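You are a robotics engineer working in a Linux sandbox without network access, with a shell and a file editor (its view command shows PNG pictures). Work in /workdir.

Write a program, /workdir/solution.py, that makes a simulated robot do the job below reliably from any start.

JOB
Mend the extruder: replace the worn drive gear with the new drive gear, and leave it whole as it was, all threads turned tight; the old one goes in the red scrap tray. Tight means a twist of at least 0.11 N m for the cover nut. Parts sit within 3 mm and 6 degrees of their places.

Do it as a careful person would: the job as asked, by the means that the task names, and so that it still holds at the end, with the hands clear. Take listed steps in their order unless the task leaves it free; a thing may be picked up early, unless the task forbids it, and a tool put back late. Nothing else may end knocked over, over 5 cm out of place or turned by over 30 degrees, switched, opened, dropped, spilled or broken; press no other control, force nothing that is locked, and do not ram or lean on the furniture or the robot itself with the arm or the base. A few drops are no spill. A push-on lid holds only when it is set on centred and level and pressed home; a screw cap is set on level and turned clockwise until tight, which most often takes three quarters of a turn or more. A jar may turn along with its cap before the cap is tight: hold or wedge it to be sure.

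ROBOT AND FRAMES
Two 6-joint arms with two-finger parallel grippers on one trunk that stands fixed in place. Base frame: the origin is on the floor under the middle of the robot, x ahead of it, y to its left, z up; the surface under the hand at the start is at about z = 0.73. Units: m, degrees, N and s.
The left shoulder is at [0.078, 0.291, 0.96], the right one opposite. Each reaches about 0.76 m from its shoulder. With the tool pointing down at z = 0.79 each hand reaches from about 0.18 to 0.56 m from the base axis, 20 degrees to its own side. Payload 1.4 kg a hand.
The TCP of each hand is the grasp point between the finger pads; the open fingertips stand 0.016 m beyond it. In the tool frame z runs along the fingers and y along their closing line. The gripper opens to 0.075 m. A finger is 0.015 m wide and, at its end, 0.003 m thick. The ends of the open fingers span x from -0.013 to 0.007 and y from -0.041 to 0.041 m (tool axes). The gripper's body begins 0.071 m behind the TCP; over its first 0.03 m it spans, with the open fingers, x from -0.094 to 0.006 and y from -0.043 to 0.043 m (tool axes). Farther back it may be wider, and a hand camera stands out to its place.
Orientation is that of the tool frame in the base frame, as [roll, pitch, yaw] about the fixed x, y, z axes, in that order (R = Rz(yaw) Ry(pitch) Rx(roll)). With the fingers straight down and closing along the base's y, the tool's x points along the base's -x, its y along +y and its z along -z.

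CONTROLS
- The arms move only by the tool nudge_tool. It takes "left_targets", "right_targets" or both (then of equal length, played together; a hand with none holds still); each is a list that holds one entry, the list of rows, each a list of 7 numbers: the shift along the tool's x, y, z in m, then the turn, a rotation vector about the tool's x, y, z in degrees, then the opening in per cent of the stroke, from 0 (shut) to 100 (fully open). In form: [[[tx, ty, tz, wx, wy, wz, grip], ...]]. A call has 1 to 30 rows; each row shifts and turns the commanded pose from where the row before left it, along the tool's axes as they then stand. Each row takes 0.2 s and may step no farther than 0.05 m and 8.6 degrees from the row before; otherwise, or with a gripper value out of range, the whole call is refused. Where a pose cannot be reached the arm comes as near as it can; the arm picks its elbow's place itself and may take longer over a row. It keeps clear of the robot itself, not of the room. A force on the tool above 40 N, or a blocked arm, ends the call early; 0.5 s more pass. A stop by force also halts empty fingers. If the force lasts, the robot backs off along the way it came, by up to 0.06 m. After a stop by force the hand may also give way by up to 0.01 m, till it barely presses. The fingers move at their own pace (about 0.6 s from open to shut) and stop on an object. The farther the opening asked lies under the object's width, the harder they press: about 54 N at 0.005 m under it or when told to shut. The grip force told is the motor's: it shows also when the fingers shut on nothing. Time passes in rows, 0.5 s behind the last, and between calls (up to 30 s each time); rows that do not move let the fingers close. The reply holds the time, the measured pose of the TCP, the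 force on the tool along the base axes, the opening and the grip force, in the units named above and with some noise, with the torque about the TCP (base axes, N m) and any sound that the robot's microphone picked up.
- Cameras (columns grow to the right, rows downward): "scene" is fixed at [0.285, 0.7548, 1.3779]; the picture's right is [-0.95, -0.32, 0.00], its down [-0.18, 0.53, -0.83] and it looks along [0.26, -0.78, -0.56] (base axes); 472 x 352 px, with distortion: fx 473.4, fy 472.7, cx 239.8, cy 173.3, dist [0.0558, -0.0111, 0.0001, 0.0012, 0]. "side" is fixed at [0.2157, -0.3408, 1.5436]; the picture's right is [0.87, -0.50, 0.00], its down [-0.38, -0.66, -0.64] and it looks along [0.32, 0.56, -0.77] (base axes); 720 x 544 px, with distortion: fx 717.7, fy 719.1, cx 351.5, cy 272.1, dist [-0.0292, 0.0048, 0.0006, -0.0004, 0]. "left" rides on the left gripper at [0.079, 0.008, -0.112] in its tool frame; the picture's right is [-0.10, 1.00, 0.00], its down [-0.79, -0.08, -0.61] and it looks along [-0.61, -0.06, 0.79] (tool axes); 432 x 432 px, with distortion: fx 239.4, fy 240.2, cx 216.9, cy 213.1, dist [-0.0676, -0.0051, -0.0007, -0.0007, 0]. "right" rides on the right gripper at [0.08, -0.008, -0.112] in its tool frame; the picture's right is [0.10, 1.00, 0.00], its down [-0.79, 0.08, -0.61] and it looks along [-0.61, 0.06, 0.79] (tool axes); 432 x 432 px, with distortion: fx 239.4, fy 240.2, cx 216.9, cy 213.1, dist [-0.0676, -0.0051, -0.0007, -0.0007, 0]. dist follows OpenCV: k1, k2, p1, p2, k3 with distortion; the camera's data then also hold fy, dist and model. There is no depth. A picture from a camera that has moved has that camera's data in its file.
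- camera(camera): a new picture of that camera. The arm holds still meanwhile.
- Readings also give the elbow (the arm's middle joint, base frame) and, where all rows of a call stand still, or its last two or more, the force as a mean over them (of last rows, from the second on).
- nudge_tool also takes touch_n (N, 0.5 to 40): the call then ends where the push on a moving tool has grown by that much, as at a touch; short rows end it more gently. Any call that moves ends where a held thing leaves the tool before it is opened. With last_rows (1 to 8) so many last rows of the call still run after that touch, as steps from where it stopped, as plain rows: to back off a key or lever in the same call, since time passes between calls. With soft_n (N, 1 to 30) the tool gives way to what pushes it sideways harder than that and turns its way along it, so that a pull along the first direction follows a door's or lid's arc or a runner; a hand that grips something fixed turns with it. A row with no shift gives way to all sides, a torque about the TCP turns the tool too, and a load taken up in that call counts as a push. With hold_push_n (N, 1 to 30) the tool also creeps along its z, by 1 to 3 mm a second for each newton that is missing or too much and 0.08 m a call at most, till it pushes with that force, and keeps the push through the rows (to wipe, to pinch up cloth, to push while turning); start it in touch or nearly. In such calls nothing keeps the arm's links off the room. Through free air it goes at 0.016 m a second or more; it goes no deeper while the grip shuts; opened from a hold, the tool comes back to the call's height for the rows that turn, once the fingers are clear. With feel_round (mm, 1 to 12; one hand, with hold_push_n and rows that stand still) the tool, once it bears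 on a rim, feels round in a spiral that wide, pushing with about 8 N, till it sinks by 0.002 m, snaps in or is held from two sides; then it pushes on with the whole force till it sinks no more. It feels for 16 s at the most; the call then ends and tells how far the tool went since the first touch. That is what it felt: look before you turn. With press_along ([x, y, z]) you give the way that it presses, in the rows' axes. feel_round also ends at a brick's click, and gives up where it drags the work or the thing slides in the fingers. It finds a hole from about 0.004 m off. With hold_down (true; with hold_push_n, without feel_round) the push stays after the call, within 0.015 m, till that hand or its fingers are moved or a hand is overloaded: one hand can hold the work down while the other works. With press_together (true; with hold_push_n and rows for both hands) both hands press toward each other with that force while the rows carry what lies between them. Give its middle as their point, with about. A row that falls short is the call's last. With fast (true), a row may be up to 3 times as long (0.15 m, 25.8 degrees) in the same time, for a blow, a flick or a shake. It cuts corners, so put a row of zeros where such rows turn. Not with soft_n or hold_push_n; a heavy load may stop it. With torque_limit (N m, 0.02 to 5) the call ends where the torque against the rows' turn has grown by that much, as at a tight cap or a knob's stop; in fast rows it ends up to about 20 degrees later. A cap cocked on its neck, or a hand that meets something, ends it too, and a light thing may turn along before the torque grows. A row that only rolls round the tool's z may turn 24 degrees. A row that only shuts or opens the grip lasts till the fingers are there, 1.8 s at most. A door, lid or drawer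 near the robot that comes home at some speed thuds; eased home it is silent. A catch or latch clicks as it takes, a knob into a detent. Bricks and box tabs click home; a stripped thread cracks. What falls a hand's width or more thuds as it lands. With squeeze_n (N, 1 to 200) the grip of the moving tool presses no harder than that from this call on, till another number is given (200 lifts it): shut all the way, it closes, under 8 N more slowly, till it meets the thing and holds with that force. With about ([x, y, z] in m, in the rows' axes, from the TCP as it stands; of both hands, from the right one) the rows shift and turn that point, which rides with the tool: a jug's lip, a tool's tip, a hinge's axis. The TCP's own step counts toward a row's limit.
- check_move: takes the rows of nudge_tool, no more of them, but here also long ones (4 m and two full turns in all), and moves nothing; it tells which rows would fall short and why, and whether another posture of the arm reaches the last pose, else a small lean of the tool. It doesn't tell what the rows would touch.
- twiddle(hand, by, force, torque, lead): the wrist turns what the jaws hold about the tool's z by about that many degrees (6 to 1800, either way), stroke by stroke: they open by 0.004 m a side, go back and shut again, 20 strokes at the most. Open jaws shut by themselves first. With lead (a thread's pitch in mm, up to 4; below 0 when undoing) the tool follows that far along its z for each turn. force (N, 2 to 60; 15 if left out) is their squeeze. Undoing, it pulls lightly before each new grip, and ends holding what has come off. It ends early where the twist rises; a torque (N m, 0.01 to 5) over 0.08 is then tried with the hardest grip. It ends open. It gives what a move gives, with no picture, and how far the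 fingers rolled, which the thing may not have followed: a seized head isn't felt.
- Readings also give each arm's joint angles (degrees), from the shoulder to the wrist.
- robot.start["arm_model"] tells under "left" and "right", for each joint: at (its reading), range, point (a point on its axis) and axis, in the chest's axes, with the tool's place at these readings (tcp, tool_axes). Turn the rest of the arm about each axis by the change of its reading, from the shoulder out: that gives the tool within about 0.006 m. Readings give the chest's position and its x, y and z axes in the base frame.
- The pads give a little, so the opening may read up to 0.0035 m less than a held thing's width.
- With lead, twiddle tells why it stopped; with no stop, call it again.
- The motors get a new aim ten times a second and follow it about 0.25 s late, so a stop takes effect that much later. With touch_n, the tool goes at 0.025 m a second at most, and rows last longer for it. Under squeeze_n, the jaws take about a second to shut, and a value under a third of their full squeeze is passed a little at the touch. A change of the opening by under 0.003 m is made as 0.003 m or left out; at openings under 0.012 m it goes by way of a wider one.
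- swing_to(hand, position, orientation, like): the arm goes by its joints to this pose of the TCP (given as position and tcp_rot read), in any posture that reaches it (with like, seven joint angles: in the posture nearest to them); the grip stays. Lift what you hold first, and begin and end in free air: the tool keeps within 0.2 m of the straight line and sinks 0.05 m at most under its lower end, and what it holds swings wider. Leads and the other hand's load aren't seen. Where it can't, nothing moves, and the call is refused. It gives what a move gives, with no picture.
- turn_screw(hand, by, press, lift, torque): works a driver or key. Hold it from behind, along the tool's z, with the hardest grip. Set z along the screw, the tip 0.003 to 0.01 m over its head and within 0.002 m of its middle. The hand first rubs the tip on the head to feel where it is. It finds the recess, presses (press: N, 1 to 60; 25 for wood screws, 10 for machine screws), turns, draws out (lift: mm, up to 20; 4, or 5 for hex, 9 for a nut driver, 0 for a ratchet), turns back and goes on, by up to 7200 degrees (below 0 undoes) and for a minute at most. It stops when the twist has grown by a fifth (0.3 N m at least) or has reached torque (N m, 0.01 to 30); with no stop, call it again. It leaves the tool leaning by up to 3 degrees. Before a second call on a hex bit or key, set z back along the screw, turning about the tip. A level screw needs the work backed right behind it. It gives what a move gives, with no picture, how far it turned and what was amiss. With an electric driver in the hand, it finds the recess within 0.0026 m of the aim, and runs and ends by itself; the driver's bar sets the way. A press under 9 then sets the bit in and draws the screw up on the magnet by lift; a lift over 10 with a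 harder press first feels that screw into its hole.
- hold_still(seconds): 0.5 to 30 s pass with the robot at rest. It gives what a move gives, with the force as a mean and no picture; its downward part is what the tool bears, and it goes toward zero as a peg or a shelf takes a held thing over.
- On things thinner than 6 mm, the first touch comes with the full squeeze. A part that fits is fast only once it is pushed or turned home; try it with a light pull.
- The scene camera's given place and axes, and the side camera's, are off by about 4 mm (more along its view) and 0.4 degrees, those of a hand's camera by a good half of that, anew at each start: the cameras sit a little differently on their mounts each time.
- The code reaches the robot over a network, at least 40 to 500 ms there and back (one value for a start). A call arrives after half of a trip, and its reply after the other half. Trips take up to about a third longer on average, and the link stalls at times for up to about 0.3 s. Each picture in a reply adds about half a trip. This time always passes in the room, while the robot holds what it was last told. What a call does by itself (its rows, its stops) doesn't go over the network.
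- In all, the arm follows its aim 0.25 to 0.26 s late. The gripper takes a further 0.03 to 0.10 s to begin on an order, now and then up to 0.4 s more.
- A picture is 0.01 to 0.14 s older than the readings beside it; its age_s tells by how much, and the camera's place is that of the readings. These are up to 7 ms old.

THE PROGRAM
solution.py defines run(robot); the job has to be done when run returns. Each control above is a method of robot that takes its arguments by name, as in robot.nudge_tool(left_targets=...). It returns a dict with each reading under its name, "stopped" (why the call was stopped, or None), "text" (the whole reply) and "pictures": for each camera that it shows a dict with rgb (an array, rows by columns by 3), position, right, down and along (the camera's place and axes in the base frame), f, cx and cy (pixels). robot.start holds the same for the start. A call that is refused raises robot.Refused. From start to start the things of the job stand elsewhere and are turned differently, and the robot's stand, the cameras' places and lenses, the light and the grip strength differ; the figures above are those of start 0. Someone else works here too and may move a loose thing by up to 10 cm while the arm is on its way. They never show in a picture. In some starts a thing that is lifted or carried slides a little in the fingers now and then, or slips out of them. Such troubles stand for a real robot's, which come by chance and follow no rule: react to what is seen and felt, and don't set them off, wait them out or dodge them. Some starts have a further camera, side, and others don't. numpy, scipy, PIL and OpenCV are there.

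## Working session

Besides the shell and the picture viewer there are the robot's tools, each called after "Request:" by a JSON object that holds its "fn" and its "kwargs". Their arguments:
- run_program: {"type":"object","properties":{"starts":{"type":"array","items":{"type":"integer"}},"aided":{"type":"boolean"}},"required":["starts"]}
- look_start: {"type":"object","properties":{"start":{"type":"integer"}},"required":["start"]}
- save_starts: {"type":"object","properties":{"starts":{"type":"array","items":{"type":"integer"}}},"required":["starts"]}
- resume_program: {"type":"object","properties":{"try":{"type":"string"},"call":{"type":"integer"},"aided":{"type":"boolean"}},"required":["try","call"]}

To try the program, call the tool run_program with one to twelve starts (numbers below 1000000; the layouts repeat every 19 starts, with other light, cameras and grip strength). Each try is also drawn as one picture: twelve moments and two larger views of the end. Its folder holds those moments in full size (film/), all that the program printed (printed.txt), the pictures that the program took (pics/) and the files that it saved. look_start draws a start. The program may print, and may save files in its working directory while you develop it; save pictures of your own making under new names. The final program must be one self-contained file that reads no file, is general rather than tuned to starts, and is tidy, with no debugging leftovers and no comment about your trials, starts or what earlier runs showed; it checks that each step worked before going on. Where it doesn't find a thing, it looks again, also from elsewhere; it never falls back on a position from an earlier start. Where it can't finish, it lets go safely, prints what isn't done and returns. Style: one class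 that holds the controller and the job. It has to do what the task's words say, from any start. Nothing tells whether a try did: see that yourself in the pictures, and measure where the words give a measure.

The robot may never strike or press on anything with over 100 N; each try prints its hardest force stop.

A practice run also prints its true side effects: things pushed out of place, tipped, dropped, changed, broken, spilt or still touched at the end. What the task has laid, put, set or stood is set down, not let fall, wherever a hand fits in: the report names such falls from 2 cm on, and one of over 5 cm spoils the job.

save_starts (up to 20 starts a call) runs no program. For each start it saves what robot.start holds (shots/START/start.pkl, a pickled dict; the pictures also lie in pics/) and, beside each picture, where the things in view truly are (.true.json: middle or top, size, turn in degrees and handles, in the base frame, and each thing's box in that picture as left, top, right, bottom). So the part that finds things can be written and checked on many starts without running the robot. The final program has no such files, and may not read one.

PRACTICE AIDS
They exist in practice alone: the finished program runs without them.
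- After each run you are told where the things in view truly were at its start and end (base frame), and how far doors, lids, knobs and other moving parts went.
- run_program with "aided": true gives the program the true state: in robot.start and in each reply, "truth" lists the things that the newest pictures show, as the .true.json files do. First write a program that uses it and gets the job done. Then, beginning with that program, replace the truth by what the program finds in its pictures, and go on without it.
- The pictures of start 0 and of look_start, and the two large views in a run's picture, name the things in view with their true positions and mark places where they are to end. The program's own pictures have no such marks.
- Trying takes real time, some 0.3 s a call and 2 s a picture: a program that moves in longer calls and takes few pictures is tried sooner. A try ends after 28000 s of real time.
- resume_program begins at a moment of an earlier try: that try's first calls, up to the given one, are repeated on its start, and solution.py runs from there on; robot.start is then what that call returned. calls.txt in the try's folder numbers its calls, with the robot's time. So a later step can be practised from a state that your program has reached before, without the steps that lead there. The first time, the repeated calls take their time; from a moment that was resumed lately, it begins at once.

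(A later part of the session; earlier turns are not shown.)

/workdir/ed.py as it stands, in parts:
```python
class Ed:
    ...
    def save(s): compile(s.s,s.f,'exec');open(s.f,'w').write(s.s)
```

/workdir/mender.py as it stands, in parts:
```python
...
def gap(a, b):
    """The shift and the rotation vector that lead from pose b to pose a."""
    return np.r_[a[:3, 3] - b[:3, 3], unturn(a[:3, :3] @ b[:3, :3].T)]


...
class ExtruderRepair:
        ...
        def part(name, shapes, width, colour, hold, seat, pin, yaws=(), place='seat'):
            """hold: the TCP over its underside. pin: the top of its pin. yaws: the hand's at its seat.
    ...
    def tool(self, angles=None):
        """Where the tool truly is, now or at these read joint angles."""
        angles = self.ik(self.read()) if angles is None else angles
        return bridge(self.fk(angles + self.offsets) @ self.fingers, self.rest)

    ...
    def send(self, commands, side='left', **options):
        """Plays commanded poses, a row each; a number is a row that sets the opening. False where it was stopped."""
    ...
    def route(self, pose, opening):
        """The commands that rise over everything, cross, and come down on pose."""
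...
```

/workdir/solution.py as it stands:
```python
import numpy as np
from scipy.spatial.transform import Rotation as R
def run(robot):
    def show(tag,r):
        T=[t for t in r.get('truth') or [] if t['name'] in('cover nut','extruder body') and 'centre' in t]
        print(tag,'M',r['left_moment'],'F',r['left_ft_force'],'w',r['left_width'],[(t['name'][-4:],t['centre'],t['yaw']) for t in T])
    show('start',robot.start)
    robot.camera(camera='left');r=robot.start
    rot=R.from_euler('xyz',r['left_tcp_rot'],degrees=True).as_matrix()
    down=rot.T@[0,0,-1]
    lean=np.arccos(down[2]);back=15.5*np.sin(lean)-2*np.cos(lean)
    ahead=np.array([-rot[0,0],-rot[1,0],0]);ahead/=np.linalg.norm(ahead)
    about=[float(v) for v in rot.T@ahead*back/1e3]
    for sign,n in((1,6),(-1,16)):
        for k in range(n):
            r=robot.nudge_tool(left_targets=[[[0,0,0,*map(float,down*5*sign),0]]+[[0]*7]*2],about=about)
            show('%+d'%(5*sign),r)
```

Request:
{"fn": "resume_program", "kwargs": {"try": "036_start44", "call": 316, "aided": true}}

```text
start 44: the program ran to its end; ended at 881 s after 23 calls; force stops 0; side effects: ex nut1 is still touched; picture: runs/038_start44/film.png
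truly, at the start (base frame, m): new drive gear middle [0.395, 0.014, 0.737], turned 88.0 degrees; extruder cover middle [0.525, 0.08, 0.804], turned -90.0 degrees; cover nut middle [0.525, 0.115, 0.815], turned -90.0 degrees; cover nut middle [0.525, 0.045, 0.815], turned -90.0 degrees; feed wheel middle [0.525, 0.08, 0.819], turned -90.0 degrees; red scrap tray top [0.575, -0.12, 0.743], turned -90.0 degrees; extruder body middle [0.525, 0.08, 0.78], turned -90.0 degrees; scrap tray middle [0.575, -0.12, 0.75], turned -90.0 degrees; printer repair board middle [0.535, 0.08, 0.741], turned -90.0 degrees; yellow bench cloth middle [0.606, -0.383, 0.749], its own corners [[0.542, -0.316, 0.739], [0.591, -0.387, 0.73], [0.579, -0.429, 0.742], [0.66, -0.312, 0.731]], 25% lying open
truly, at the end (base frame, m): extruder cover middle [0.525, 0.083, 0.805], turned -88.0 degrees; cover nut middle [0.524, 0.117, 0.815], turned -119.0 degrees; cover nut middle [0.525, 0.048, 0.817], turned -32.0 degrees; feed wheel middle [0.561, 0.261, 0.745], turned -40.0 degrees; worn drive gear middle [0.584, -0.107, 0.751], turned -38.0 degrees; red scrap tray top [0.575, -0.12, 0.743], turned -90.0 degrees; extruder body middle [0.525, 0.081, 0.781], turned -89.0 degrees; printer repair board middle [0.535, 0.08, 0.741], turned -90.0 degrees; scrap tray middle [0.575, -0.12, 0.75], turned -90.0 degrees; extruder leaflet middle [0.842, 0.042, 0.863], turned -83.0 degrees; yellow bench cloth middle [0.606, -0.383, 0.749], its own corners [[0.542, -0.316, 0.739], [0.591, -0.387, 0.73], [0.579, -0.429, 0.742], [0.66, -0.312, 0.731]], 25% lying open
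6, 0.045, 0.815], -98.0), ('body', [0.525, 0.08, 0.781], -89.0)]
-5 M [-0.06, -0.02, -0.33] F [-0.3, 1.2, -0.2] w 0.021 [(' nut', [0.524, 0.115, 0.816], -118.0), (' nut', [0.526, 0.045, 0.815], -97.0), ('body', [0.525, 0.08, 0.781], -89.0)]
-5 M [0.06, -0.06, -0.44] F [0.5, 0.3, 0.6] w 0.021 [(' nut', [0.524, 0.115, 0.816], -118.0), (' nut', [0.526, 0.045, 0.815], -93.0), ('body', [0.525, 0.08, 0.781], -89.0)]
-5 M [0.0, 0.0, -0.39] F [0.9, 0.7, -0.4] w 0.021 [(' nut', [0.524, 0.115, 0.815], -118.0), (' nut', [0.526, 0.045, 0.815], -89.0), ('body', [0.525, 0.08, 0.781], -89.0)]
-5 M [0.02, -0.04, -0.33] F [-0.1, 1.0, -0.2] w 0.021 [(' nut', [0.524, 0.115, 0.815], -118.0), (' nut', [0.526, 0.045, 0.815], -83.0), ('body', [0.525, 0.08, 0.781], -89.0)]
-5 M [0.11, -0.14, -0.32] F [-0.7, 0.5, 0.1] w 0.021 [(' nut', [0.524, 0.115, 0.815], -118.0), (' nut', [0.526, 0.045, 0.815], -78.0), ('body', [0.525, 0.08, 0.781], -89.0)]
-5 M [0.2, -0.1, -0.24] F [0.8, -0.9, 1.3] w 0.021 [(' nut', [0.524, 0.115, 0.815], -118.0), (' nut', [0.526, 0.045, 0.816], -73.0), ('body', [0.525, 0.08, 0.781], -89.0)]
-5 M [0.11, -0.14, -0.31] F [-2.3, 1.9, 0.5] w 0.021 [(' nut', [0.524, 0.115, 0.815], -118.0), (' nut', [0.526, 0.045, 0.816], -68.0), ('body', [0.525, 0.08, 0.781], -89.0)]
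-5 M [0.18, -0.07, -0.18] F [-1.4, 0.6, 1.0] w 0.021 [(' nut', [0.524, 0.115, 0.815], -118.0), (' nut', [0.526, 0.045, 0.816], -63.0), ('body', [0.525, 0.08, 0.781], -89.0)]
-5 M [0.22, -0.05, -0.14] F [-0.7, 0.7, 1.9] w 0.021 [(' nut', [0.524, 0.116, 0.815], -119.0), (' nut', [0.526, 0.046, 0.816], -58.0), ('body', [0.525, 0.08, 0.781], -89.0)]
-5 M [0.17, 0.02, -0.12] F [-0.3, 1.2, 0.7] w 0.021 [(' nut', [0.524, 0.116, 0.815], -119.0), (' nut', [0.526, 0.046, 0.816], -52.0), ('body', [0.525, 0.081, 0.781], -89.0)]
-5 M [0.11, -0.02, -0.07] F [-1.3, 0.9, -0.5] w 0.021 [(' nut', [0.524, 0.116, 0.815], -119.0), (' nut', [0.526, 0.046, 0.816], -47.0), ('body', [0.525, 0.081, 0.781], -89.0)]
-5 M [0.12, 0.07, -0.07] F [0.3, -0.7, 0.2] w 0.021 [(' nut', [0.524, 0.117, 0.815], -119.0), (' nut', [0.526, 0.047, 0.817], -42.0), ('body', [0.525, 0.081, 0.781], -89.0)]
-5 M [0.09, 0.0, -0.06] F [-1.7, 1.0, -0.7] w 0.021 [(' nut', [0.524, 0.117, 0.815], -119.0), (' nut', [0.526, 0.047, 0.817], -36.0), ('body', [0.525, 0.081, 0.781], -89.0)]
-5 M [0.11, 0.16, -0.05] F [3.3, -1.9, 1.8] w 0.021 [(' nut', [0.524, 0.117, 0.815], -119.0), (' nut', [0.525, 0.048, 0.817], -32.0), ('body', [0.525, 0.081, 0.781], -89.0)]
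```

```bash
cd /workdir; cut -c1-60,95-140 runs/038_start44/printed.txt | head -12; python3 - <<'E'
from PIL import Image
ims=[Image.open(f'runs/036_start48/pics/{n}_left.png') for n in(158,160,339)]
o=Image.new('RGB',(432*3,432))
for k,i in enumerate(ims): o.paste(i,(432*k,0))
o.save('pics/v.png')
E
```

```text
start M [-0.01, -0.07, 0.31] F [0.1, -1.1, -0.1] w 0.0214 [(1.0), (' nut', [0.524, 0.045, 0.815], -88.0), 
+5 M [0.19, -0.01, 0.22] F [2.7, 0.2, 0.3] w 0.0212 [(' nut'(' nut', [0.524, 0.045, 0.815], -89.0), ('body
+5 M [-0.12, 0.0, 0.16] F [-2.5, 0.8, -1.4] w 0.021 [(' nut'(' nut', [0.524, 0.045, 0.815], -89.0), ('body
+5 M [-0.04, 0.11, 0.37] F [-0.7, 0.4, 0.2] w 0.021 [(' nut'(' nut', [0.524, 0.045, 0.815], -89.0), ('body
+5 M [0.0, 0.02, 0.43] F [-2.6, 0.9, 0.6] w 0.021 [(' nut',  nut', [0.524, 0.045, 0.815], -93.0), ('body',
+5 M [0.1, -0.08, 0.52] F [-1.0, -0.2, -1.2] w 0.021 [(' nut (' nut', [0.524, 0.045, 0.815], -97.0), ('bod
+5 M [-0.05, 0.16, 0.53] F [-0.3, -0.2, 0.1] w 0.021 [(' nut (' nut', [0.524, 0.045, 0.815], -101.0), ('bo
-5 M [0.04, 0.11, 0.02] F [1.4, 0.6, 0.9] w 0.021 [(' nut',  nut', [0.525, 0.045, 0.815], -100.0), ('body'
-5 M [-0.11, 0.06, -0.13] F [1.3, -0.1, 0.5] w 0.021 [(' nut (' nut', [0.526, 0.045, 0.815], -98.0), ('bod
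-5 M [-0.06, -0.02, -0.33] F [-0.3, 1.2, -0.2] w 0.021 [(' n), (' nut', [0.526, 0.045, 0.815], -97.0), ('b
-5 M [0.06, -0.06, -0.44] F [0.5, 0.3, 0.6] w 0.021 [(' nut'(' nut', [0.526, 0.045, 0.815], -93.0), ('body
-5 M [0.0, 0.0, -0.39] F [0.9, 0.7, -0.4] w 0.021 [(' nut',  nut', [0.526, 0.045, 0.815], -89.0), ('body',
```

View /workdir/pics/v.png

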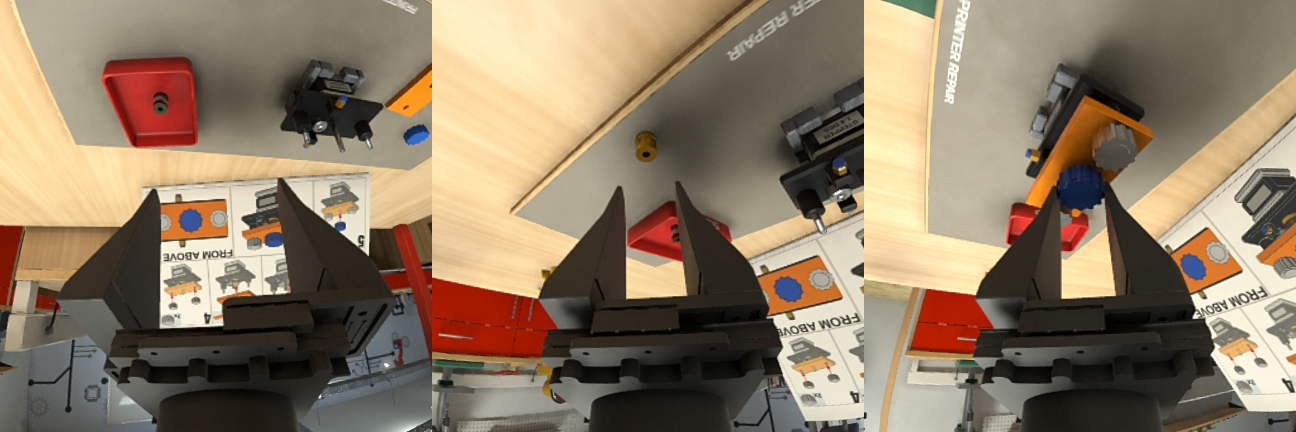

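```bash
cd /workdir; cp mender.py solution.py; grep -l 'left the tool' runs/*/trace.txt | wc -l; ls -d runs/03[0-5]_* | wc -l; for f in $(grep -l 'left the tool' runs/*/trace.txt); do echo "== $f"; grep -B2 -A3 'left the tool' $f | sed -f F.sed | sed 's/  */ /g' | cut -c1-210 | head -8; done | head -80; cat m1.py m2.py | head -60
```

```text
4
44
== runs/031_start13/trace.txt
 195 487 measure_loose(pic,cover nut 1,6,0.10) -> True [372.5 147.8 737.5]<-158.8 73.8 -72.5 y9 t1> q0.76 TRUE [370. 152. 737.] y90 t0 
 195 487 offer(cover nut 1,2.38,0)
 ! 196 stopped in row 6 (left hand): the held thing left the tool; the commanded pose is now the measured one stopped in row 6 (left hand): the held thing left the tool; the commanded pose is now the measured o
Trying again: the cover nut 1 is not where it should be.
 196 488 find(cover nut 1)
 196 488 inspect(cover nut 1,[373. 147.7 733. ])
--
 284 698 stroke(cover nut 2,20,-80) -> True <0.1 -36.8 40.4 y-80 t21> w20.7 g26 
== runs/031_start3/trace.txt
 102 297 glide(<-1.6 -33.8 38.5 y-32 t21>) -> <-2.0 -33.4 38.4 y-32 t21> w21.1 g27 part<-1.9 -33.7 14.7 y6 t0> held[ 8.1 -0.1 22.3] q0.71
 102 297 pull(cover nut 2,9) -> False 
 ! 103 stopped in row 10 (left hand): the held thing left the tool; the commanded pose is now the measured one stopped in row 10 (left hand): the held thing left the tool; the commanded pose is now the measured
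Trying again: the cover nut 2 is not where it should be.
 103 300 find(cover nut 2)
 103 300 inspect(cover nut 2,[531. 44.3 812.6])
--
 126 349 glide(<-0.4 -34.9 39.0 y-31 t21>) -> <-0.3 -34.4 39.6 y-31 t20> w21.1 g31 part<-1.2 -33.9 14.5 y-1 t0> held[ 9.8 0. 23.1] q0.68
== runs/031_start8/trace.txt
 64 201 glide(<-8.7 38.5 35.7 y-24 t19>) -> <-9.4 38.6 35.8 y-25 t19> w20.6 g44 part<-1.9 35.4 13.2 y-5 t1> held[-0.5 0.2 24. ] q0.70
 64 201 pull(cover nut 1,9) -> False 
 ! 65 stopped in row 14 (left hand): the held thing left the tool; the commanded pose is now the measured one stopped in row 14 (left hand): the held thing left the tool; the commanded pose is now the measured 
Trying again: the cover nut 1 is not where it should be.
 65 206 find(cover nut 1)
 65 206 inspect(cover nut 1,[538.5 114.6 812. ])
--
 71 221 sight(0.20) -> (pic,True) <-2.9 36.3 32.9 y-23 t20> w35.7 g0 
== runs/034_start28/trace.txt
 62 190 pull(cover nut 1,9) -> True 
 62 190 park(cover nut 1)
 ! 63 stopped in row 11 (left hand): the held thing left the tool; the commanded pose is now the measured one heard: thud | stopped in row 11 (left hand): the held thing left the tool; the commanded pose is now
Trying again: the cover nut 1 is not where it should be.
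 63 194 find(cover nut 1)
 63 194 inspect(cover nut 1,[349.3 143.3 733.2])
--
 87 287 stroke(cover nut 2,-105,45,5.50) -> True <0.6 -37.4 29.0 y44 t20> w21.3 g33 
def main(j):
    def safe(f,*a):
        try: return f(*a)
        except (LookupError,RuntimeError) as e: print('EXC',repr(e))
    safe(j.do,'put_on',j.wheel)
    n=j.nuts[1]
    safe(j.take,n)
    n.spot=j.under(j.extruder[:3,3]+(-70,-90,0));j.park(n)
    for p in j.overviews(n.pose[:3,3]+(-70,50,0)):
        print('SEES',j.sees_scrap(p))
    n.place='lost';safe(j.find,n)
    n=j.nuts[0]
    n.pose=n.pose@up(14)@spin(180,1)
    safe(j.tip_over,n);print('POSE',n.pose)
    if n.place=='loose':
        n.pose=n.pose@up(14)@spin(180,1)
        safe(j.tip_over,n);print('POSE',n.pose)
def main(j):
    j.last=j.robot.start;nut=j.nuts[1];nut.rise=4.5;j.rest=np.zeros(6);j.opening=16
    axis=frame(place=j.on_pin(nut)[:3,3])@up(nut.hold+3)
    j.aim['left']=j.order(axis@hand(-30))
    j.robot.camera(camera='left')
    def show(s): print('>>',s,j.last['left_moment'],j.last['left_ft_force'],[(t['centre'],t['yaw'],t['tilt']) for t in j.last['truth'] if t['name']=='cover nut'])
    def arc(a,b,z=0,**k):
        j.send([j.order(up(z)@axis@hand(y)) for y in np.linspace(a,b,int(abs(b-a)/8)+2)[1:]],**k);show(f'{a}->{b} z{z}')
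    arc(-30,-50,torque_limit=.25);arc(yaw_of(j.tool()),-80,torque_limit=.25);arc(yaw_of(j.tool()),-40,torque_limit=.25);arc(yaw_of(j.tool()),-20,torque_limit=.25);arc(yaw_of(j.tool()),10,torque_limit=.25)
    y=yaw_of(j.tool())
    for z in (4,8,12,16):
        j.glide(up(z)@axis@hand(y));show(f'pull {z}')
```

```bash
cd /workdir; cat build.py; cat > m3.py <<'E'
def main(j):
    X=type(j);rng=np.random.default_rng(int(j.robot.start['pictures']['left']['rgb'].sum()))
    todo=set(rng.choice(np.arange(1,11),3,replace=False));print('The drops are planned at',sorted(todo));real=X.travel
    def travel(self,pose,opening=None,exactly=True):
        k=11-len(self.steps)
        if self.holding and k in todo and np.hypot(*gap(pose,self.tool())[:2])>30:
            todo.discard(k);part=self.holding;commands=self.route(pose,opening);n=rng.integers(4,max(5,len(commands)-4))
            print('The drop of',part.name,'at call',self.robot.n,'row',n,'of',len(commands))
            self.send(commands[:n]+[part.width+12,part.width-7])
        return real(self,pose,opening,exactly)
    X.travel=travel
    X.run(j)
E
python3 build.py - m3.py; tail -22 solution.py
```

```text
"build.py [resume checkpoint] [main file]: solution.py = mender + harness"
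import sys
m=open('/workdir/mender.py').read();h=open('/workdir/harness.py').read()
m=m[:m.index('\ndef run(robot):')]
h=h.replace('import mender\n','').replace('from mender import *\n','')
ck=repr(sys.argv[1]) if len(sys.argv)>1 and sys.argv[1]!='-' else 'None'
main=open(sys.argv[2]).read() if len(sys.argv)>2 else 'main=None\n'
open('/workdir/solution.py','w').write(m+'\n'+h+'\n'+main+f'\ndef run(robot):\n    go(robot,{ck},main)\n')
    else:
        j=X.__new__(X);st=pickle.load(open('/workdir/runs/'+resume,'rb'));j.__dict__.update(st);j.robot=t;t.n=st['_n'];upgrade(j)
    try: (main or X.run)(j)
    except Exception: traceback.print_exc(file=sys.stdout)
    t.flush();print('cpu',time.process_time(),'clock',j.last['clock']);sys.stdout=out
    print(''.join(l for l in open('trace.txt') if l.startswith(('Trying','Stopped','The ','Traceback','cpu'))))

def main(j):
    X=type(j);rng=np.random.default_rng(int(j.robot.start['pictures']['left']['rgb'].sum()))
    todo=set(rng.choice(np.arange(1,11),3,replace=False));print('The drops are planned at',sorted(todo));real=X.travel
    def travel(self,pose,opening=None,exactly=True):
        k=11-len(self.steps)
        if self.holding and k in todo and np.hypot(*gap(pose,self.tool())[:2])>30:
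            todo.discard(k);part=self.holding;commands=self.route(pose,opening);n=rng.integers(4,max(5,len(commands)-4))
            print('The drop of',part.name,'at call',self.robot.n,'row',n,'of',len(commands))
            self.send(commands[:n]+[part.width+12,part.width-7])
        return real(self,pose,opening,exactly)
    X.travel=travel
    X.run(j)

def run(robot):
    go(robot,None,main)
```

Request:
{"fn": "run_program", "kwargs": {"starts": [50,51,52,53,54,55,56,57,58,59,60,61], "aided": true}}

```text
start 50: the program ran to its end; ended at 944 s after 295 calls; force stops 0; side effects: none; picture: runs/039_start50/film.png
truly, at the start (base frame, m): new drive gear middle [0.401, -0.012, 0.737], turned -90.0 degrees; extruder cover middle [0.525, 0.08, 0.804], turned -90.0 degrees; cover nut middle [0.525, 0.115, 0.815], turned -90.0 degrees; cover nut middle [0.525, 0.045, 0.815], turned -90.0 degrees; feed wheel middle [0.525, 0.08, 0.819], turned -90.0 degrees; red scrap tray top [0.575, -0.12, 0.743], turned -90.0 degrees; extruder body middle [0.525, 0.08, 0.78], turned -90.0 degrees; printer repair board middle [0.535, 0.08, 0.741], turned -90.0 degrees; scrap tray middle [0.575, -0.12, 0.75], turned -90.0 degrees
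truly, at the end (base frame, m): new drive gear middle [0.525, 0.08, 0.791], turned 93.0 degrees; extruder cover middle [0.525, 0.08, 0.804], turned -90.0 degrees; cover nut middle [0.369, 0.13, 0.741], turned -178.0 degrees; cover nut middle [0.368, 0.214, 0.737], turned -83.0 degrees; feed wheel middle [0.487, -0.023, 0.745], turned -44.0 degrees; worn drive gear middle [0.583, -0.108, 0.751], turned -40.0 degrees; red scrap tray top [0.575, -0.12, 0.743], turned -90.0 degrees; extruder body middle [0.525, 0.08, 0.78], turned -90.0 degrees; printer repair board middle [0.535, 0.08, 0.741], turned -90.0 degrees; scrap tray middle [0.575, -0.12, 0.75], turned -90.0 degrees; yellow bench cloth middle [0.606, -0.383, 0.749], its own corners [[0.542, -0.316, 0.739], [0.591, -0.387, 0.73], [0.579, -0.429, 0.742], [0.66, -0.312, 0.731]], 25% lying open
The drops are planned at [np.int64(4), np.int64(8), np.int64(10)]
The drop of cover at call 108 row 12 of 17
Trying again: the cover is not where it should be.
The drop of cover nut 1 at call 205 row 9 of 16
Trying again: the cover nut 1 is not where it should be.
Trying again: the cover nut 1 is not where it should be.
Stopped: the cover nut 1 is not to be found. Not done: put on the cover nut 1, put on the cover nut 2, put on the feed wheel
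cpu 149.796515497 clock 943.9

start 51: the program ran to its end; ended at 559 s after 185 calls; force stops 0; side effects: ex worn was dropped, not set down; picture: runs/039_start51/film.png
truly, at the start (base frame, m): new drive gear middle [0.426, 0.114, 0.747], turned 77.0 degrees; extruder cover middle [0.525, 0.08, 0.804], turned -90.0 degrees; cover nut middle [0.525, 0.115, 0.815], turned -90.0 degrees; cover nut middle [0.525, 0.045, 0.815], turned -90.0 degrees; feed wheel middle [0.525, 0.08, 0.819], turned -90.0 degrees; red scrap tray top [0.554, -0.097, 0.743], turned -166.0 degrees; extruder body middle [0.525, 0.08, 0.78], turned -90.0 degrees; scrap tray middle [0.554, -0.097, 0.75], turned -166.0 degrees; printer repair board middle [0.535, 0.08, 0.741], turned -90.0 degrees
truly, at the end (base frame, m): new drive gear middle [0.546, -0.101, 0.751], turned 65.0 degrees; extruder cover middle [0.486, 0.198, 0.743], turned -13.0 degrees; cover nut middle [0.37, 0.137, 0.737], turned -100.0 degrees; cover nut middle [0.367, 0.212, 0.737], turned -83.0 degrees; feed wheel middle [0.473, -0.01, 0.745], turned -13.0 degrees; worn drive gear middle [0.573, -0.01, 0.747], turned -144.0 degrees; red scrap tray top [0.554, -0.097, 0.743], turned -166.0 degrees; scrap tray middle [0.554, -0.097, 0.75], turned -166.0 degrees; extruder body middle [0.525, 0.08, 0.78], turned -89.0 degrees; printer repair board middle [0.535, 0.08, 0.741], turned -90.0 degrees; extruder leaflet middle [0.805, 0.019, 0.863], turned -89.0 degrees; yellow bench cloth middle [0.606, -0.383, 0.749], its own corners [[0.542, -0.316, 0.739], [0.591, -0.387, 0.73], [0.579, -0.429, 0.742], [0.66, -0.312, 0.731]], 25% lying open
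The drops are planned at [np.int64(5), np.int64(6), np.int64(7)]
The drop of worn gear at call 125 row 4 of 10
Trying again: the worn gear is not where it should be.
Trying again: the worn gear is not where it should be.
Stopped: the new gear is not to be found. Not done: put on the new gear, put on the cover, put on the cover nut 1, put on the cover nut 2, put on the feed wheel
cpu 29.717730547 clock 558.4

start 52: the program ran to its end; ended at 922 s after 325 calls; force stops 0; side effects: none; picture: runs/039_start52/film.png
truly, at the start (base frame, m): new drive gear middle [0.52, 0.204, 0.747], turned 34.0 degrees; extruder cover middle [0.525, 0.08, 0.804], turned -90.0 degrees; cover nut middle [0.525, 0.115, 0.815], turned -90.0 degrees; cover nut middle [0.525, 0.045, 0.815], turned -90.0 degrees; feed wheel middle [0.525, 0.08, 0.819], turned -90.0 degrees; red scrap tray top [0.551, -0.104, 0.743], turned -32.0 degrees; extruder body middle [0.525, 0.08, 0.78], turned -90.0 degrees; printer repair board middle [0.535, 0.08, 0.741], turned -90.0 degrees; scrap tray middle [0.551, -0.104, 0.75], turned -32.0 degrees
truly, at the end (base frame, m): new drive gear middle [0.525, 0.08, 0.791], turned -46.0 degrees; extruder cover middle [0.525, 0.081, 0.804], turned -91.0 degrees; cover nut middle [0.525, 0.115, 0.815], turned -122.0 degrees; cover nut middle [0.524, 0.045, 0.815], turned -128.0 degrees; feed wheel middle [0.525, 0.08, 0.819], turned -91.0 degrees; red scrap tray top [0.551, -0.104, 0.743], turned -32.0 degrees; extruder body middle [0.525, 0.08, 0.78], turned -91.0 degrees; printer repair board middle [0.535, 0.08, 0.741], turned -90.0 degrees; scrap tray middle [0.551, -0.104, 0.75], turned -32.0 degrees; extruder leaflet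 middle [0.785, 0.059, 0.863], turned -94.0 degrees; yellow bench cloth middle [0.606, -0.383, 0.749], its own corners [[0.542, -0.316, 0.739], [0.591, -0.387, 0.73], [0.579, -0.429, 0.742], [0.66, -0.312, 0.731]], 25% lying open
The drops are planned at [np.int64(1), np.int64(8), np.int64(10)]
The drop of feed wheel at call 25 row 12 of 17
Trying again: the feed wheel is not where it should be.
The drop of cover nut 1 at call 178 row 8 of 14
Trying again: the cover nut 1 is not where it should be.
The drop of feed wheel at call 299 row 7 of 16
Trying again: the feed wheel is not where it should be.
The extruder is mended.
cpu 39.758835664 clock 921.8

start 53: the program ran to its end; ended at 511 s after 174 calls; force stops 0; side effects: ex worn was dropped, not set down; picture: runs/039_start53/film.png
truly, at the start (base frame, m): new drive gear middle [0.438, 0.077, 0.747], turned 162.0 degrees; extruder cover middle [0.525, 0.08, 0.804], turned -90.0 degrees; cover nut middle [0.525, 0.115, 0.815], turned -90.0 degrees; cover nut middle [0.525, 0.045, 0.815], turned -90.0 degrees; feed wheel middle [0.525, 0.08, 0.819], turned -90.0 degrees; red scrap tray top [0.57, -0.067, 0.743], turned 121.0 degrees; extruder body middle [0.525, 0.08, 0.78], turned -90.0 degrees; scrap tray middle [0.57, -0.067, 0.75], turned 121.0 degrees; printer repair board middle [0.535, 0.08, 0.741], turned -90.0 degrees
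truly, at the end (base frame, m): new drive gear middle [0.56, -0.057, 0.751], turned 159.0 degrees; extruder cover middle [0.486, 0.2, 0.743], turned -14.0 degrees; cover nut middle [0.475, 0.009, 0.746], turned -34.0 degrees; cover nut middle [0.369, 0.138, 0.737], turned -96.0 degrees; feed wheel middle [0.558, 0.259, 0.745], turned -40.0 degrees; worn drive gear middle [0.482, -0.039, 0.747], turned -173.0 degrees; red scrap tray top [0.57, -0.068, 0.743], turned 121.0 degrees; scrap tray middle [0.57, -0.068, 0.75], turned 121.0 degrees; extruder body middle [0.525, 0.08, 0.78], turned -90.0 degrees; printer repair board middle [0.535, 0.08, 0.741], turned -90.0 degrees; extruder leaflet middle [0.856, -0.001, 0.863], turned -94.0 degrees; yellow bench cloth middle [0.606, -0.383, 0.749], its own corners [[0.542, -0.316, 0.739], [0.591, -0.387, 0.73], [0.579, -0.429, 0.742], [0.66, -0.312, 0.731]], 25% lying open
The drops are planned at [np.int64(1), np.int64(5), np.int64(10)]
The drop of feed wheel at call 25 row 11 of 17
Trying again: the feed wheel is not where it should be.
The drop of worn gear at call 121 row 4 of 10
Trying again: the worn gear is not where it should be.
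Trying again: the worn gear is not where it should be.
Stopped: the new gear is not to be found. Not done: put on the new gear, put on the cover, put on the cover nut 1, put on the cover nut 2, put on the feed wheel
cpu 31.144894517 clock 511.0

start 54: the program ran to its end; ended at 1125 s after 416 calls; force stops 0; side effects: none; picture: runs/039_start54/film.png
truly, at the start (base frame, m): new drive gear middle [0.437, -0.138, 0.747], turned -118.0 degrees; extruder cover middle [0.525, 0.08, 0.804], turned -90.0 degrees; cover nut middle [0.525, 0.115, 0.815], turned -90.0 degrees; cover nut middle [0.525, 0.045, 0.815], turned -90.0 degrees; feed wheel middle [0.525, 0.08, 0.819], turned -90.0 degrees; red scrap tray top [0.575, -0.12, 0.743], turned -90.0 degrees; extruder body middle [0.525, 0.08, 0.78], turned -90.0 degrees; printer repair board middle [0.535, 0.08, 0.741], turned -90.0 degrees; scrap tray middle [0.575, -0.12, 0.75], turned -90.0 degrees
truly, at the end (base frame, m): new drive gear middle [0.525, 0.08, 0.791], turned -149.0 degrees; extruder cover middle [0.526, 0.08, 0.804], turned -91.0 degrees; cover nut middle [0.525, 0.115, 0.815], turned -118.0 degrees; cover nut middle [0.524, 0.045, 0.815], turned -131.0 degrees; feed wheel middle [0.525, 0.08, 0.819], turned -92.0 degrees; worn drive gear middle [0.588, -0.107, 0.751], turned -40.0 degrees; red scrap tray top [0.575, -0.12, 0.743], turned -90.0 degrees; extruder body middle [0.525, 0.08, 0.78], turned -91.0 degrees; printer repair board middle [0.535, 0.08, 0.741], turned -90.0 degrees; scrap tray middle [0.575, -0.12, 0.75], turned -90.0 degrees; extruder leaflet middle [0.829, 0.064, 0.863], turned -80.0 degrees; yellow bench cloth middle [0.606, -0.383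, 0.749], its own corners [[0.542, -0.316, 0.739], [0.591, -0.387, 0.73], [0.579, -0.429, 0.742], [0.66, -0.312, 0.731]], 25% lying open
The drops are planned at [np.int64(3), np.int64(7), np.int64(8)]
The drop of cover nut 2 at call 95 row 11 of 20
Trying again: the cover nut 2 is not where it should be.
The drop of cover at call 155 row 7 of 16
Trying again: the cover is not where it should be.
The drop of cover nut 1 at call 179 row 5 of 16
Trying again: the cover nut 1 is not where it should be.
The extruder is mended.
cpu 54.896418254 clock 1124.6

start 55: the program ran to its end; ended at 1838 s after 638 calls; force stops 0; side effects: none; picture: runs/039_start55/film.png
truly, at the start (base frame, m): new drive gear middle [0.426, 0.0, 0.747], turned -109.0 degrees; extruder cover middle [0.525, 0.08, 0.804], turned -90.0 degrees; cover nut middle [0.525, 0.115, 0.815], turned -90.0 degrees; cover nut middle [0.525, 0.045, 0.815], turned -90.0 degrees; feed wheel middle [0.525, 0.08, 0.819], turned -90.0 degrees; red scrap tray top [0.575, -0.12, 0.743], turned -90.0 degrees; extruder body middle [0.525, 0.08, 0.78], turned -90.0 degrees; printer repair board middle [0.535, 0.08, 0.741], turned -90.0 degrees; scrap tray middle [0.575, -0.12, 0.75], turned -90.0 degrees
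truly, at the end (base frame, m): new drive gear middle [0.525, 0.08, 0.791], turned -152.0 degrees; extruder cover middle [0.525, 0.081, 0.804], turned -90.0 degrees; cover nut middle [0.526, 0.115, 0.815], turned 147.0 degrees; cover nut middle [0.525, 0.045, 0.815], turned -153.0 degrees; feed wheel middle [0.525, 0.08, 0.819], turned -113.0 degrees; worn drive gear middle [0.579, -0.114, 0.751], turned -38.0 degrees; red scrap tray top [0.575, -0.12, 0.743], turned -90.0 degrees; extruder body middle [0.525, 0.08, 0.78], turned -91.0 degrees; printer repair board middle [0.535, 0.08, 0.741], turned -90.0 degrees; scrap tray middle [0.575, -0.12, 0.75], turned -90.0 degrees; extruder leaflet middle [0.802, 0.078, 0.863], turned -85.0 degrees; yellow bench cloth middle [0.606, -0.383, 0.749], its own corners [[0.542, -0.316, 0.739], [0.591, -0.387, 0.73], [0.579, -0.429, 0.742], [0.66, -0.312, 0.731]], 25% lying open
The drops are planned at [np.int64(1), np.int64(2), np.int64(9)]
The drop of feed wheel at call 27 row 5 of 17
Trying again: the feed wheel is not where it should be.
The drop of cover nut 1 at call 62 row 7 of 18
Trying again: the cover nut 1 is not where it should be.
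Trying again: the cover nut 1 lies the other way round.
Trying again: the cover nut 1 lies the other way round.
Trying again: the cover nut 1 lies the other way round.
Trying again: the cover nut 1 lies the other way round.
Trying again: the cover nut 1 lies the other way round.
Trying again: the cover nut 1 lies the other way round.
Trying again: the cover nut 1 lies the other way round.
Trying again: the cover nut 1 lies the other way round.
Trying again: the cover nut 1 lies the other way round.
The drop of cover nut 2 at call 507 row 6 of 14
Trying again: the cover nut 2 is not where it should be.
The extruder is mended.
cpu 201.368962096 clock 1837.9

start 56: the program ran to its end; ended at 466 s after 171 calls; force stops 0; side effects: ex worn was dropped, not set down; picture: runs/039_start56/film.png
truly, at the start (base frame, m): new drive gear middle [0.441, -0.117, 0.747], turned 177.0 degrees; extruder cover middle [0.525, 0.08, 0.804], turned -90.0 degrees; cover nut middle [0.525, 0.115, 0.815], turned -90.0 degrees; cover nut middle [0.525, 0.045, 0.815], turned -90.0 degrees; feed wheel middle [0.525, 0.08, 0.819], turned -90.0 degrees; red scrap tray top [0.543, -0.065, 0.743], turned -121.0 degrees; extruder body middle [0.525, 0.08, 0.78], turned -90.0 degrees; printer repair board middle [0.535, 0.08, 0.741], turned -90.0 degrees; scrap tray middle [0.543, -0.065, 0.75], turned -121.0 degrees
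truly, at the end (base frame, m): new drive gear middle [0.553, -0.048, 0.751], turned -156.0 degrees; extruder cover middle [0.486, 0.2, 0.743], turned -13.0 degrees; cover nut middle [0.474, 0.01, 0.746], turned -35.0 degrees; cover nut middle [0.369, 0.139, 0.737], turned -103.0 degrees; feed wheel middle [0.56, 0.259, 0.745], turned -40.0 degrees; worn drive gear middle [0.463, 0.052, 0.747], turned -88.0 degrees; red scrap tray top [0.543, -0.065, 0.743], turned -121.0 degrees; extruder body middle [0.525, 0.08, 0.78], turned -90.0 degrees; printer repair board middle [0.535, 0.08, 0.741], turned -90.0 degrees; scrap tray middle [0.543, -0.065, 0.75], turned -121.0 degrees; extruder leaflet middle [0.799, 0.065, 0.863], turned -92.0 degrees; pink screen cloth middle [0.605, 0.513, 0.751], its own corners [[0.566, 0.601, 0.732], [0.589, 0.51, 0.731], [0.641, 0.447, 0.731], [0.622, 0.545, 0.78]], 20% lying open; yellow bench cloth middle [0.606, -0.383, 0.749], its own corners [[0.542, -0.316, 0.739], [0.591, -0.387, 0.73], [0.579, -0.429, 0.742], [0.66, -0.312, 0.731]], 25% lying open
The drops are planned at [np.int64(1), np.int64(5), np.int64(10)]
The drop of feed wheel at call 27 row 11 of 17
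Trying again: the feed wheel is not where it should be.
The drop of worn gear at call 121 row 6 of 14
Trying again: the worn gear is not where it should be.
Stopped: the new gear is not to be found. Not done: put on the new gear, put on the cover, put on the cover nut 1, put on the cover nut 2, put on the feed wheel
cpu 33.291828397 clock 465.4

start 57: the program ran to its end; ended at 2153 s after 856 calls; force stops 0; side effects: none; picture: runs/039_start57/film.png
truly, at the start (base frame, m): new drive gear middle [0.47, -0.035, 0.747], turned -105.0 degrees; extruder cover middle [0.525, 0.13, 0.804], turned -90.0 degrees; cover nut middle [0.525, 0.165, 0.815], turned -90.0 degrees; cover nut middle [0.525, 0.095, 0.815], turned -90.0 degrees; feed wheel middle [0.525, 0.13, 0.819], turned -90.0 degrees; red scrap tray top [0.577, -0.01, 0.743], turned 153.0 degrees; extruder body middle [0.525, 0.13, 0.78], turned -90.0 degrees; printer repair board middle [0.535, 0.13, 0.741], turned -90.0 degrees; scrap tray middle [0.577, -0.01, 0.75], turned 153.0 degrees
truly, at the end (base frame, m): new drive gear middle [0.525, 0.13, 0.791], turned -159.0 degrees; extruder cover middle [0.525, 0.131, 0.804], turned -90.0 degrees; cover nut middle [0.526, 0.165, 0.815], turned -179.0 degrees; cover nut middle [0.524, 0.095, 0.815], turned 83.0 degrees; feed wheel middle [0.472, 0.227, 0.754], turned -10.0 degrees; extruder body middle [0.525, 0.13, 0.78], turned -91.0 degrees; printer repair board middle [0.535, 0.13, 0.741], turned -90.0 degrees; scrap tray middle [0.577, -0.01, 0.75], turned 152.0 degrees; extruder leaflet middle [0.806, 0.156, 0.863], turned -94.0 degrees; pink screen cloth middle [0.605, 0.563, 0.751], its own corners [[0.566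, 0.651, 0.732], [0.589, 0.56, 0.731], [0.641, 0.497, 0.731], [0.622, 0.595, 0.78]], 20% lying open; yellow bench cloth middle [0.606, -0.333, 0.749], its own corners [[0.542, -0.266, 0.739], [0.591, -0.337, 0.73], [0.579, -0.379, 0.742], [0.66, -0.262, 0.731]], 25% lying open
The drops are planned at [np.int64(3), np.int64(9), np.int64(10)]
The drop of cover nut 2 at call 87 row 4 of 19
Trying again: the cover nut 2 is not where it should be.
Trying again: the cover is not where it should be.
Trying again: the cover nut 1 is not where it should be.
Trying again: the cover nut 1 lies the other way round.
Trying again: the cover nut 1 lies the other way round.
Trying again: the cover nut 1 lies the other way round.
Trying again: the cover nut 1 lies the other way round.
Trying again: the cover nut 1 lies the other way round.
Trying again: the cover nut 1 lies the other way round.
Trying again: the cover nut 1 lies the other way round.
The drop of cover nut 2 at call 367 row 13 of 23
Trying again: the cover nut 2 is not where it should be.
Trying again: the cover nut 2 is not where it should be.
The drop of feed wheel at call 477 row 12 of 20
Trying again: the feed wheel is not where it should be.
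Trying again: the feed wheel lies the other way round.
Trying again: the feed wheel lies the other way round.
Trying again: the feed wheel lies the other way round.
Trying again: the feed wheel lies the other way round.
Trying again: the feed wheel lies the other way round.
Trying again: the feed wheel lies the other way round.
Trying again: the feed wheel lies the other way round.
Trying again: the feed wheel lies the other way round.
Trying again: the feed wheel lies the other way round.
Stopped: too many attempts. Not done: put on the feed wheel
cpu 173.24397474 clock 2153.2

start 58: the program ran to its end; ended at 2266 s after 888 calls; force stops 0; side effects: none; picture: runs/039_start58/film.png
truly, at the start (base frame, m): new drive gear middle [0.443, -0.023, 0.747], turned 61.0 degrees; extruder cover middle [0.525, 0.18, 0.804], turned -90.0 degrees; cover nut middle [0.525, 0.215, 0.815], turned -90.0 degrees; cover nut middle [0.525, 0.145, 0.815], turned -90.0 degrees; feed wheel middle [0.525, 0.18, 0.819], turned -90.0 degrees; red scrap tray top [0.548, 0.059, 0.743], turned 156.0 degrees; extruder body middle [0.525, 0.18, 0.78], turned -90.0 degrees; printer repair board middle [0.535, 0.18, 0.741], turned -90.0 degrees; scrap tray middle [0.548, 0.059, 0.75], turned 156.0 degrees
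truly, at the end (base frame, m): new drive gear middle [0.454, 0.122, 0.747], turned 125.0 degrees; extruder cover middle [0.49, 0.283, 0.743], turned -12.0 degrees; cover nut middle [0.372, 0.238, 0.737], turned -96.0 degrees; cover nut middle [0.37, 0.313, 0.737], turned -71.0 degrees; feed wheel middle [0.339, 0.15, 0.736], turned -64.0 degrees; worn drive gear middle [0.539, 0.174, 0.8], turned -87.0 degrees; red scrap tray top [0.549, 0.058, 0.743], turned 156.0 degrees; extruder body middle [0.527, 0.179, 0.78], turned -90.0 degrees; scrap tray middle [0.549, 0.058, 0.75], turned 156.0 degrees; printer repair board middle [0.536, 0.179, 0.741], turned -90.0 degrees; extruder leaflet middle [0.785, 0.111, 0.863], turned -86.0 degrees; yellow bench cloth middle [0.606, -0.283, 0.749], its own corners [[0.542, -0.216, 0.739], [0.591, -0.287, 0.73], [0.579, -0.329, 0.742], [0.66, -0.212, 0.731]], 25% lying open
The drops are planned at [np.int64(4), np.int64(5), np.int64(7)]
The drop of cover at call 99 row 9 of 19
Trying again: the cover is not where it should be.
The drop of worn gear at call 115 row 5 of 16
Trying again: the worn gear is not where it should be.
Trying again: the new gear is not where it should be.
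Trying again: the new gear is not where it should be.
Trying again: the new gear is not where it should be.
Trying again: the new gear is not where it should be.
Trying again: the new gear is not where it should be.
Trying again: the new gear is not where it should be.
Trying again: the new gear is not where it should be.
Trying again: the new gear is not where it should be.
Trying again: the new gear is not where it should be.
Trying again: the new gear is not where it should be.
Stopped: too many attempts. Not done: put on the new gear, put on the cover, put on the cover nut 1, put on the cover nut 2, put on the feed wheel
cpu 109.135910712 clock 2266.4

start 59: the program ran to its end; ended at 855 s after 308 calls; force stops 0; side effects: none; picture: runs/039_start59/film.png
truly, at the start (base frame, m): new drive gear middle [0.468, 0.091, 0.747], turned -175.0 degrees; extruder cover middle [0.525, 0.18, 0.804], turned -90.0 degrees; cover nut middle [0.525, 0.215, 0.815], turned -90.0 degrees; cover nut middle [0.525, 0.145, 0.815], turned -90.0 degrees; feed wheel middle [0.525, 0.18, 0.819], turned -90.0 degrees; red scrap tray top [0.546, 0.044, 0.743], turned -175.0 degrees; extruder body middle [0.525, 0.18, 0.78], turned -90.0 degrees; printer repair board middle [0.535, 0.18, 0.741], turned -90.0 degrees; scrap tray middle [0.546, 0.044, 0.75], turned -175.0 degrees
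truly, at the end (base frame, m): new drive gear middle [0.524, 0.18, 0.791], turned 123.0 degrees; extruder cover middle [0.524, 0.181, 0.804], turned -91.0 degrees; cover nut middle [0.526, 0.215, 0.815], turned -103.0 degrees; cover nut middle [0.524, 0.145, 0.815], turned -121.0 degrees; feed wheel middle [0.525, 0.18, 0.819], turned -91.0 degrees; worn drive gear middle [0.536, 0.049, 0.751], turned -28.0 degrees; red scrap tray top [0.546, 0.044, 0.743], turned -175.0 degrees; extruder body middle [0.525, 0.18, 0.78], turned -91.0 degrees; printer repair board middle [0.535, 0.18, 0.741], turned -90.0 degrees; scrap tray middle [0.546, 0.044, 0.75], turned -175.0 degrees; extruder leaflet middle [0.805, 0.18, 0.863], turned -80.0 degrees; yellow bench cloth middle [0.606, -0.283, 0.749], its own corners [[0.542, -0.216, 0.739], [0.591, -0.287, 0.73], [0.579, -0.329, 0.742], [0.66, -0.212, 0.731]], 25% lying open
The drops are planned at [np.int64(4), np.int64(8), np.int64(10)]
The drop of cover at call 99 row 8 of 18
Trying again: the cover is not where it should be.
The drop of cover nut 1 at call 176 row 11 of 16
Trying again: the cover nut 1 is not where it should be.
The drop of feed wheel at call 282 row 4 of 16
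Trying again: the feed wheel is not where it should be.
The extruder is mended.
cpu 39.946483808 clock 854.5

start 60: the program ran to its end; ended at 1186 s after 416 calls; force stops 0; side effects: none; picture: runs/039_start60/film.png
truly, at the start (base frame, m): new drive gear middle [0.462, 0.046, 0.747], turned 175.0 degrees; extruder cover middle [0.525, 0.08, 0.804], turned -90.0 degrees; cover nut middle [0.525, 0.115, 0.815], turned -90.0 degrees; cover nut middle [0.525, 0.045, 0.815], turned -90.0 degrees; feed wheel middle [0.525, 0.08, 0.819], turned -90.0 degrees; red scrap tray top [0.559, -0.099, 0.743], turned 21.0 degrees; extruder body middle [0.525, 0.08, 0.78], turned -90.0 degrees; printer repair board middle [0.535, 0.08, 0.741], turned -90.0 degrees; scrap tray middle [0.559, -0.099, 0.75], turned 21.0 degrees
truly, at the end (base frame, m): new drive gear middle [0.525, 0.08, 0.791], turned 66.0 degrees; extruder cover middle [0.525, 0.08, 0.804], turned -91.0 degrees; cover nut middle [0.526, 0.115, 0.815], turned -33.0 degrees; cover nut middle [0.524, 0.045, 0.815], turned -12.0 degrees; feed wheel middle [0.525, 0.08, 0.819], turned -92.0 degrees; red scrap tray top [0.559, -0.099, 0.743], turned 21.0 degrees; extruder body middle [0.525, 0.08, 0.78], turned -91.0 degrees; printer repair board middle [0.535, 0.08, 0.741], turned -90.0 degrees; scrap tray middle [0.559, -0.099, 0.75], turned 21.0 degrees; extruder leaflet middle [0.783, 0.101, 0.863], turned -92.0 degrees; yellow bench cloth middle [0.606, -0.383, 0.749], its own corners [[0.542, -0.316, 0.739], [0.591, -0.387, 0.73], [0.579, -0.429, 0.742], [0.66, -0.312, 0.731]], 25% lying open
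The drops are planned at [np.int64(2), np.int64(3), np.int64(7)]
The drop of cover nut 1 at call 57 row 7 of 18
Trying again: the cover nut 1 is not where it should be.
The drop of cover nut 2 at call 97 row 4 of 15
Trying again: the cover nut 2 is not where it should be.
The drop of cover at call 191 row 8 of 16
Trying again: the cover is not where it should be.
The extruder is mended.
cpu 99.922808903 clock 1186.2

start 61: the program ran to its end; ended at 1057 s after 413 calls; force stops 0; side effects: none; picture: runs/039_start61/film.png
truly, at the start (base frame, m): new drive gear middle [0.396, 0.028, 0.737], turned -93.0 degrees; extruder cover middle [0.525, 0.08, 0.804], turned -90.0 degrees; cover nut middle [0.525, 0.115, 0.815], turned -90.0 degrees; cover nut middle [0.525, 0.045, 0.815], turned -90.0 degrees; feed wheel middle [0.525, 0.08, 0.819], turned -90.0 degrees; red scrap tray top [0.595, -0.041, 0.743], turned -101.0 degrees; extruder body middle [0.525, 0.08, 0.78], turned -90.0 degrees; printer repair board middle [0.535, 0.08, 0.741], turned -90.0 degrees; scrap tray middle [0.595, -0.041, 0.75], turned -101.0 degrees
truly, at the end (base frame, m): new drive gear middle [0.525, 0.08, 0.791], turned 153.0 degrees; extruder cover middle [0.525, 0.079, 0.804], turned -91.0 degrees; cover nut middle [0.526, 0.115, 0.815], turned 171.0 degrees; cover nut middle [0.524, 0.045, 0.815], turned -125.0 degrees; feed wheel middle [0.525, 0.08, 0.819], turned -94.0 degrees; worn drive gear middle [0.607, -0.025, 0.751], turned -81.0 degrees; red scrap tray top [0.595, -0.041, 0.743], turned -101.0 degrees; extruder body middle [0.525, 0.08, 0.78], turned -91.0 degrees; printer repair board middle [0.535, 0.08, 0.741], turned -90.0 degrees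; scrap tray middle [0.595, -0.041, 0.75], turned -101.0 degrees; extruder leaflet middle [0.78, 0.08, 0.863], turned -90.0 degrees; yellow bench cloth middle [0.606, -0.383, 0.749], its own corners [[0.542, -0.316, 0.739], [0.591, -0.387, 0.73], [0.579, -0.429, 0.742], [0.66, -0.312, 0.731]], 25% lying open
The drops are planned at [np.int64(5), np.int64(8), np.int64(9)]
The drop of worn gear at call 124 row 5 of 11
Trying again: the worn gear is not where it should be.
The drop of cover nut 1 at call 249 row 6 of 16
Trying again: the cover nut 1 is not where it should be.
The drop of cover nut 2 at call 305 row 12 of 19
Trying again: the cover nut 2 is not where it should be.
The extruder is mended.
cpu 55.253861172 clock 1057.2
```

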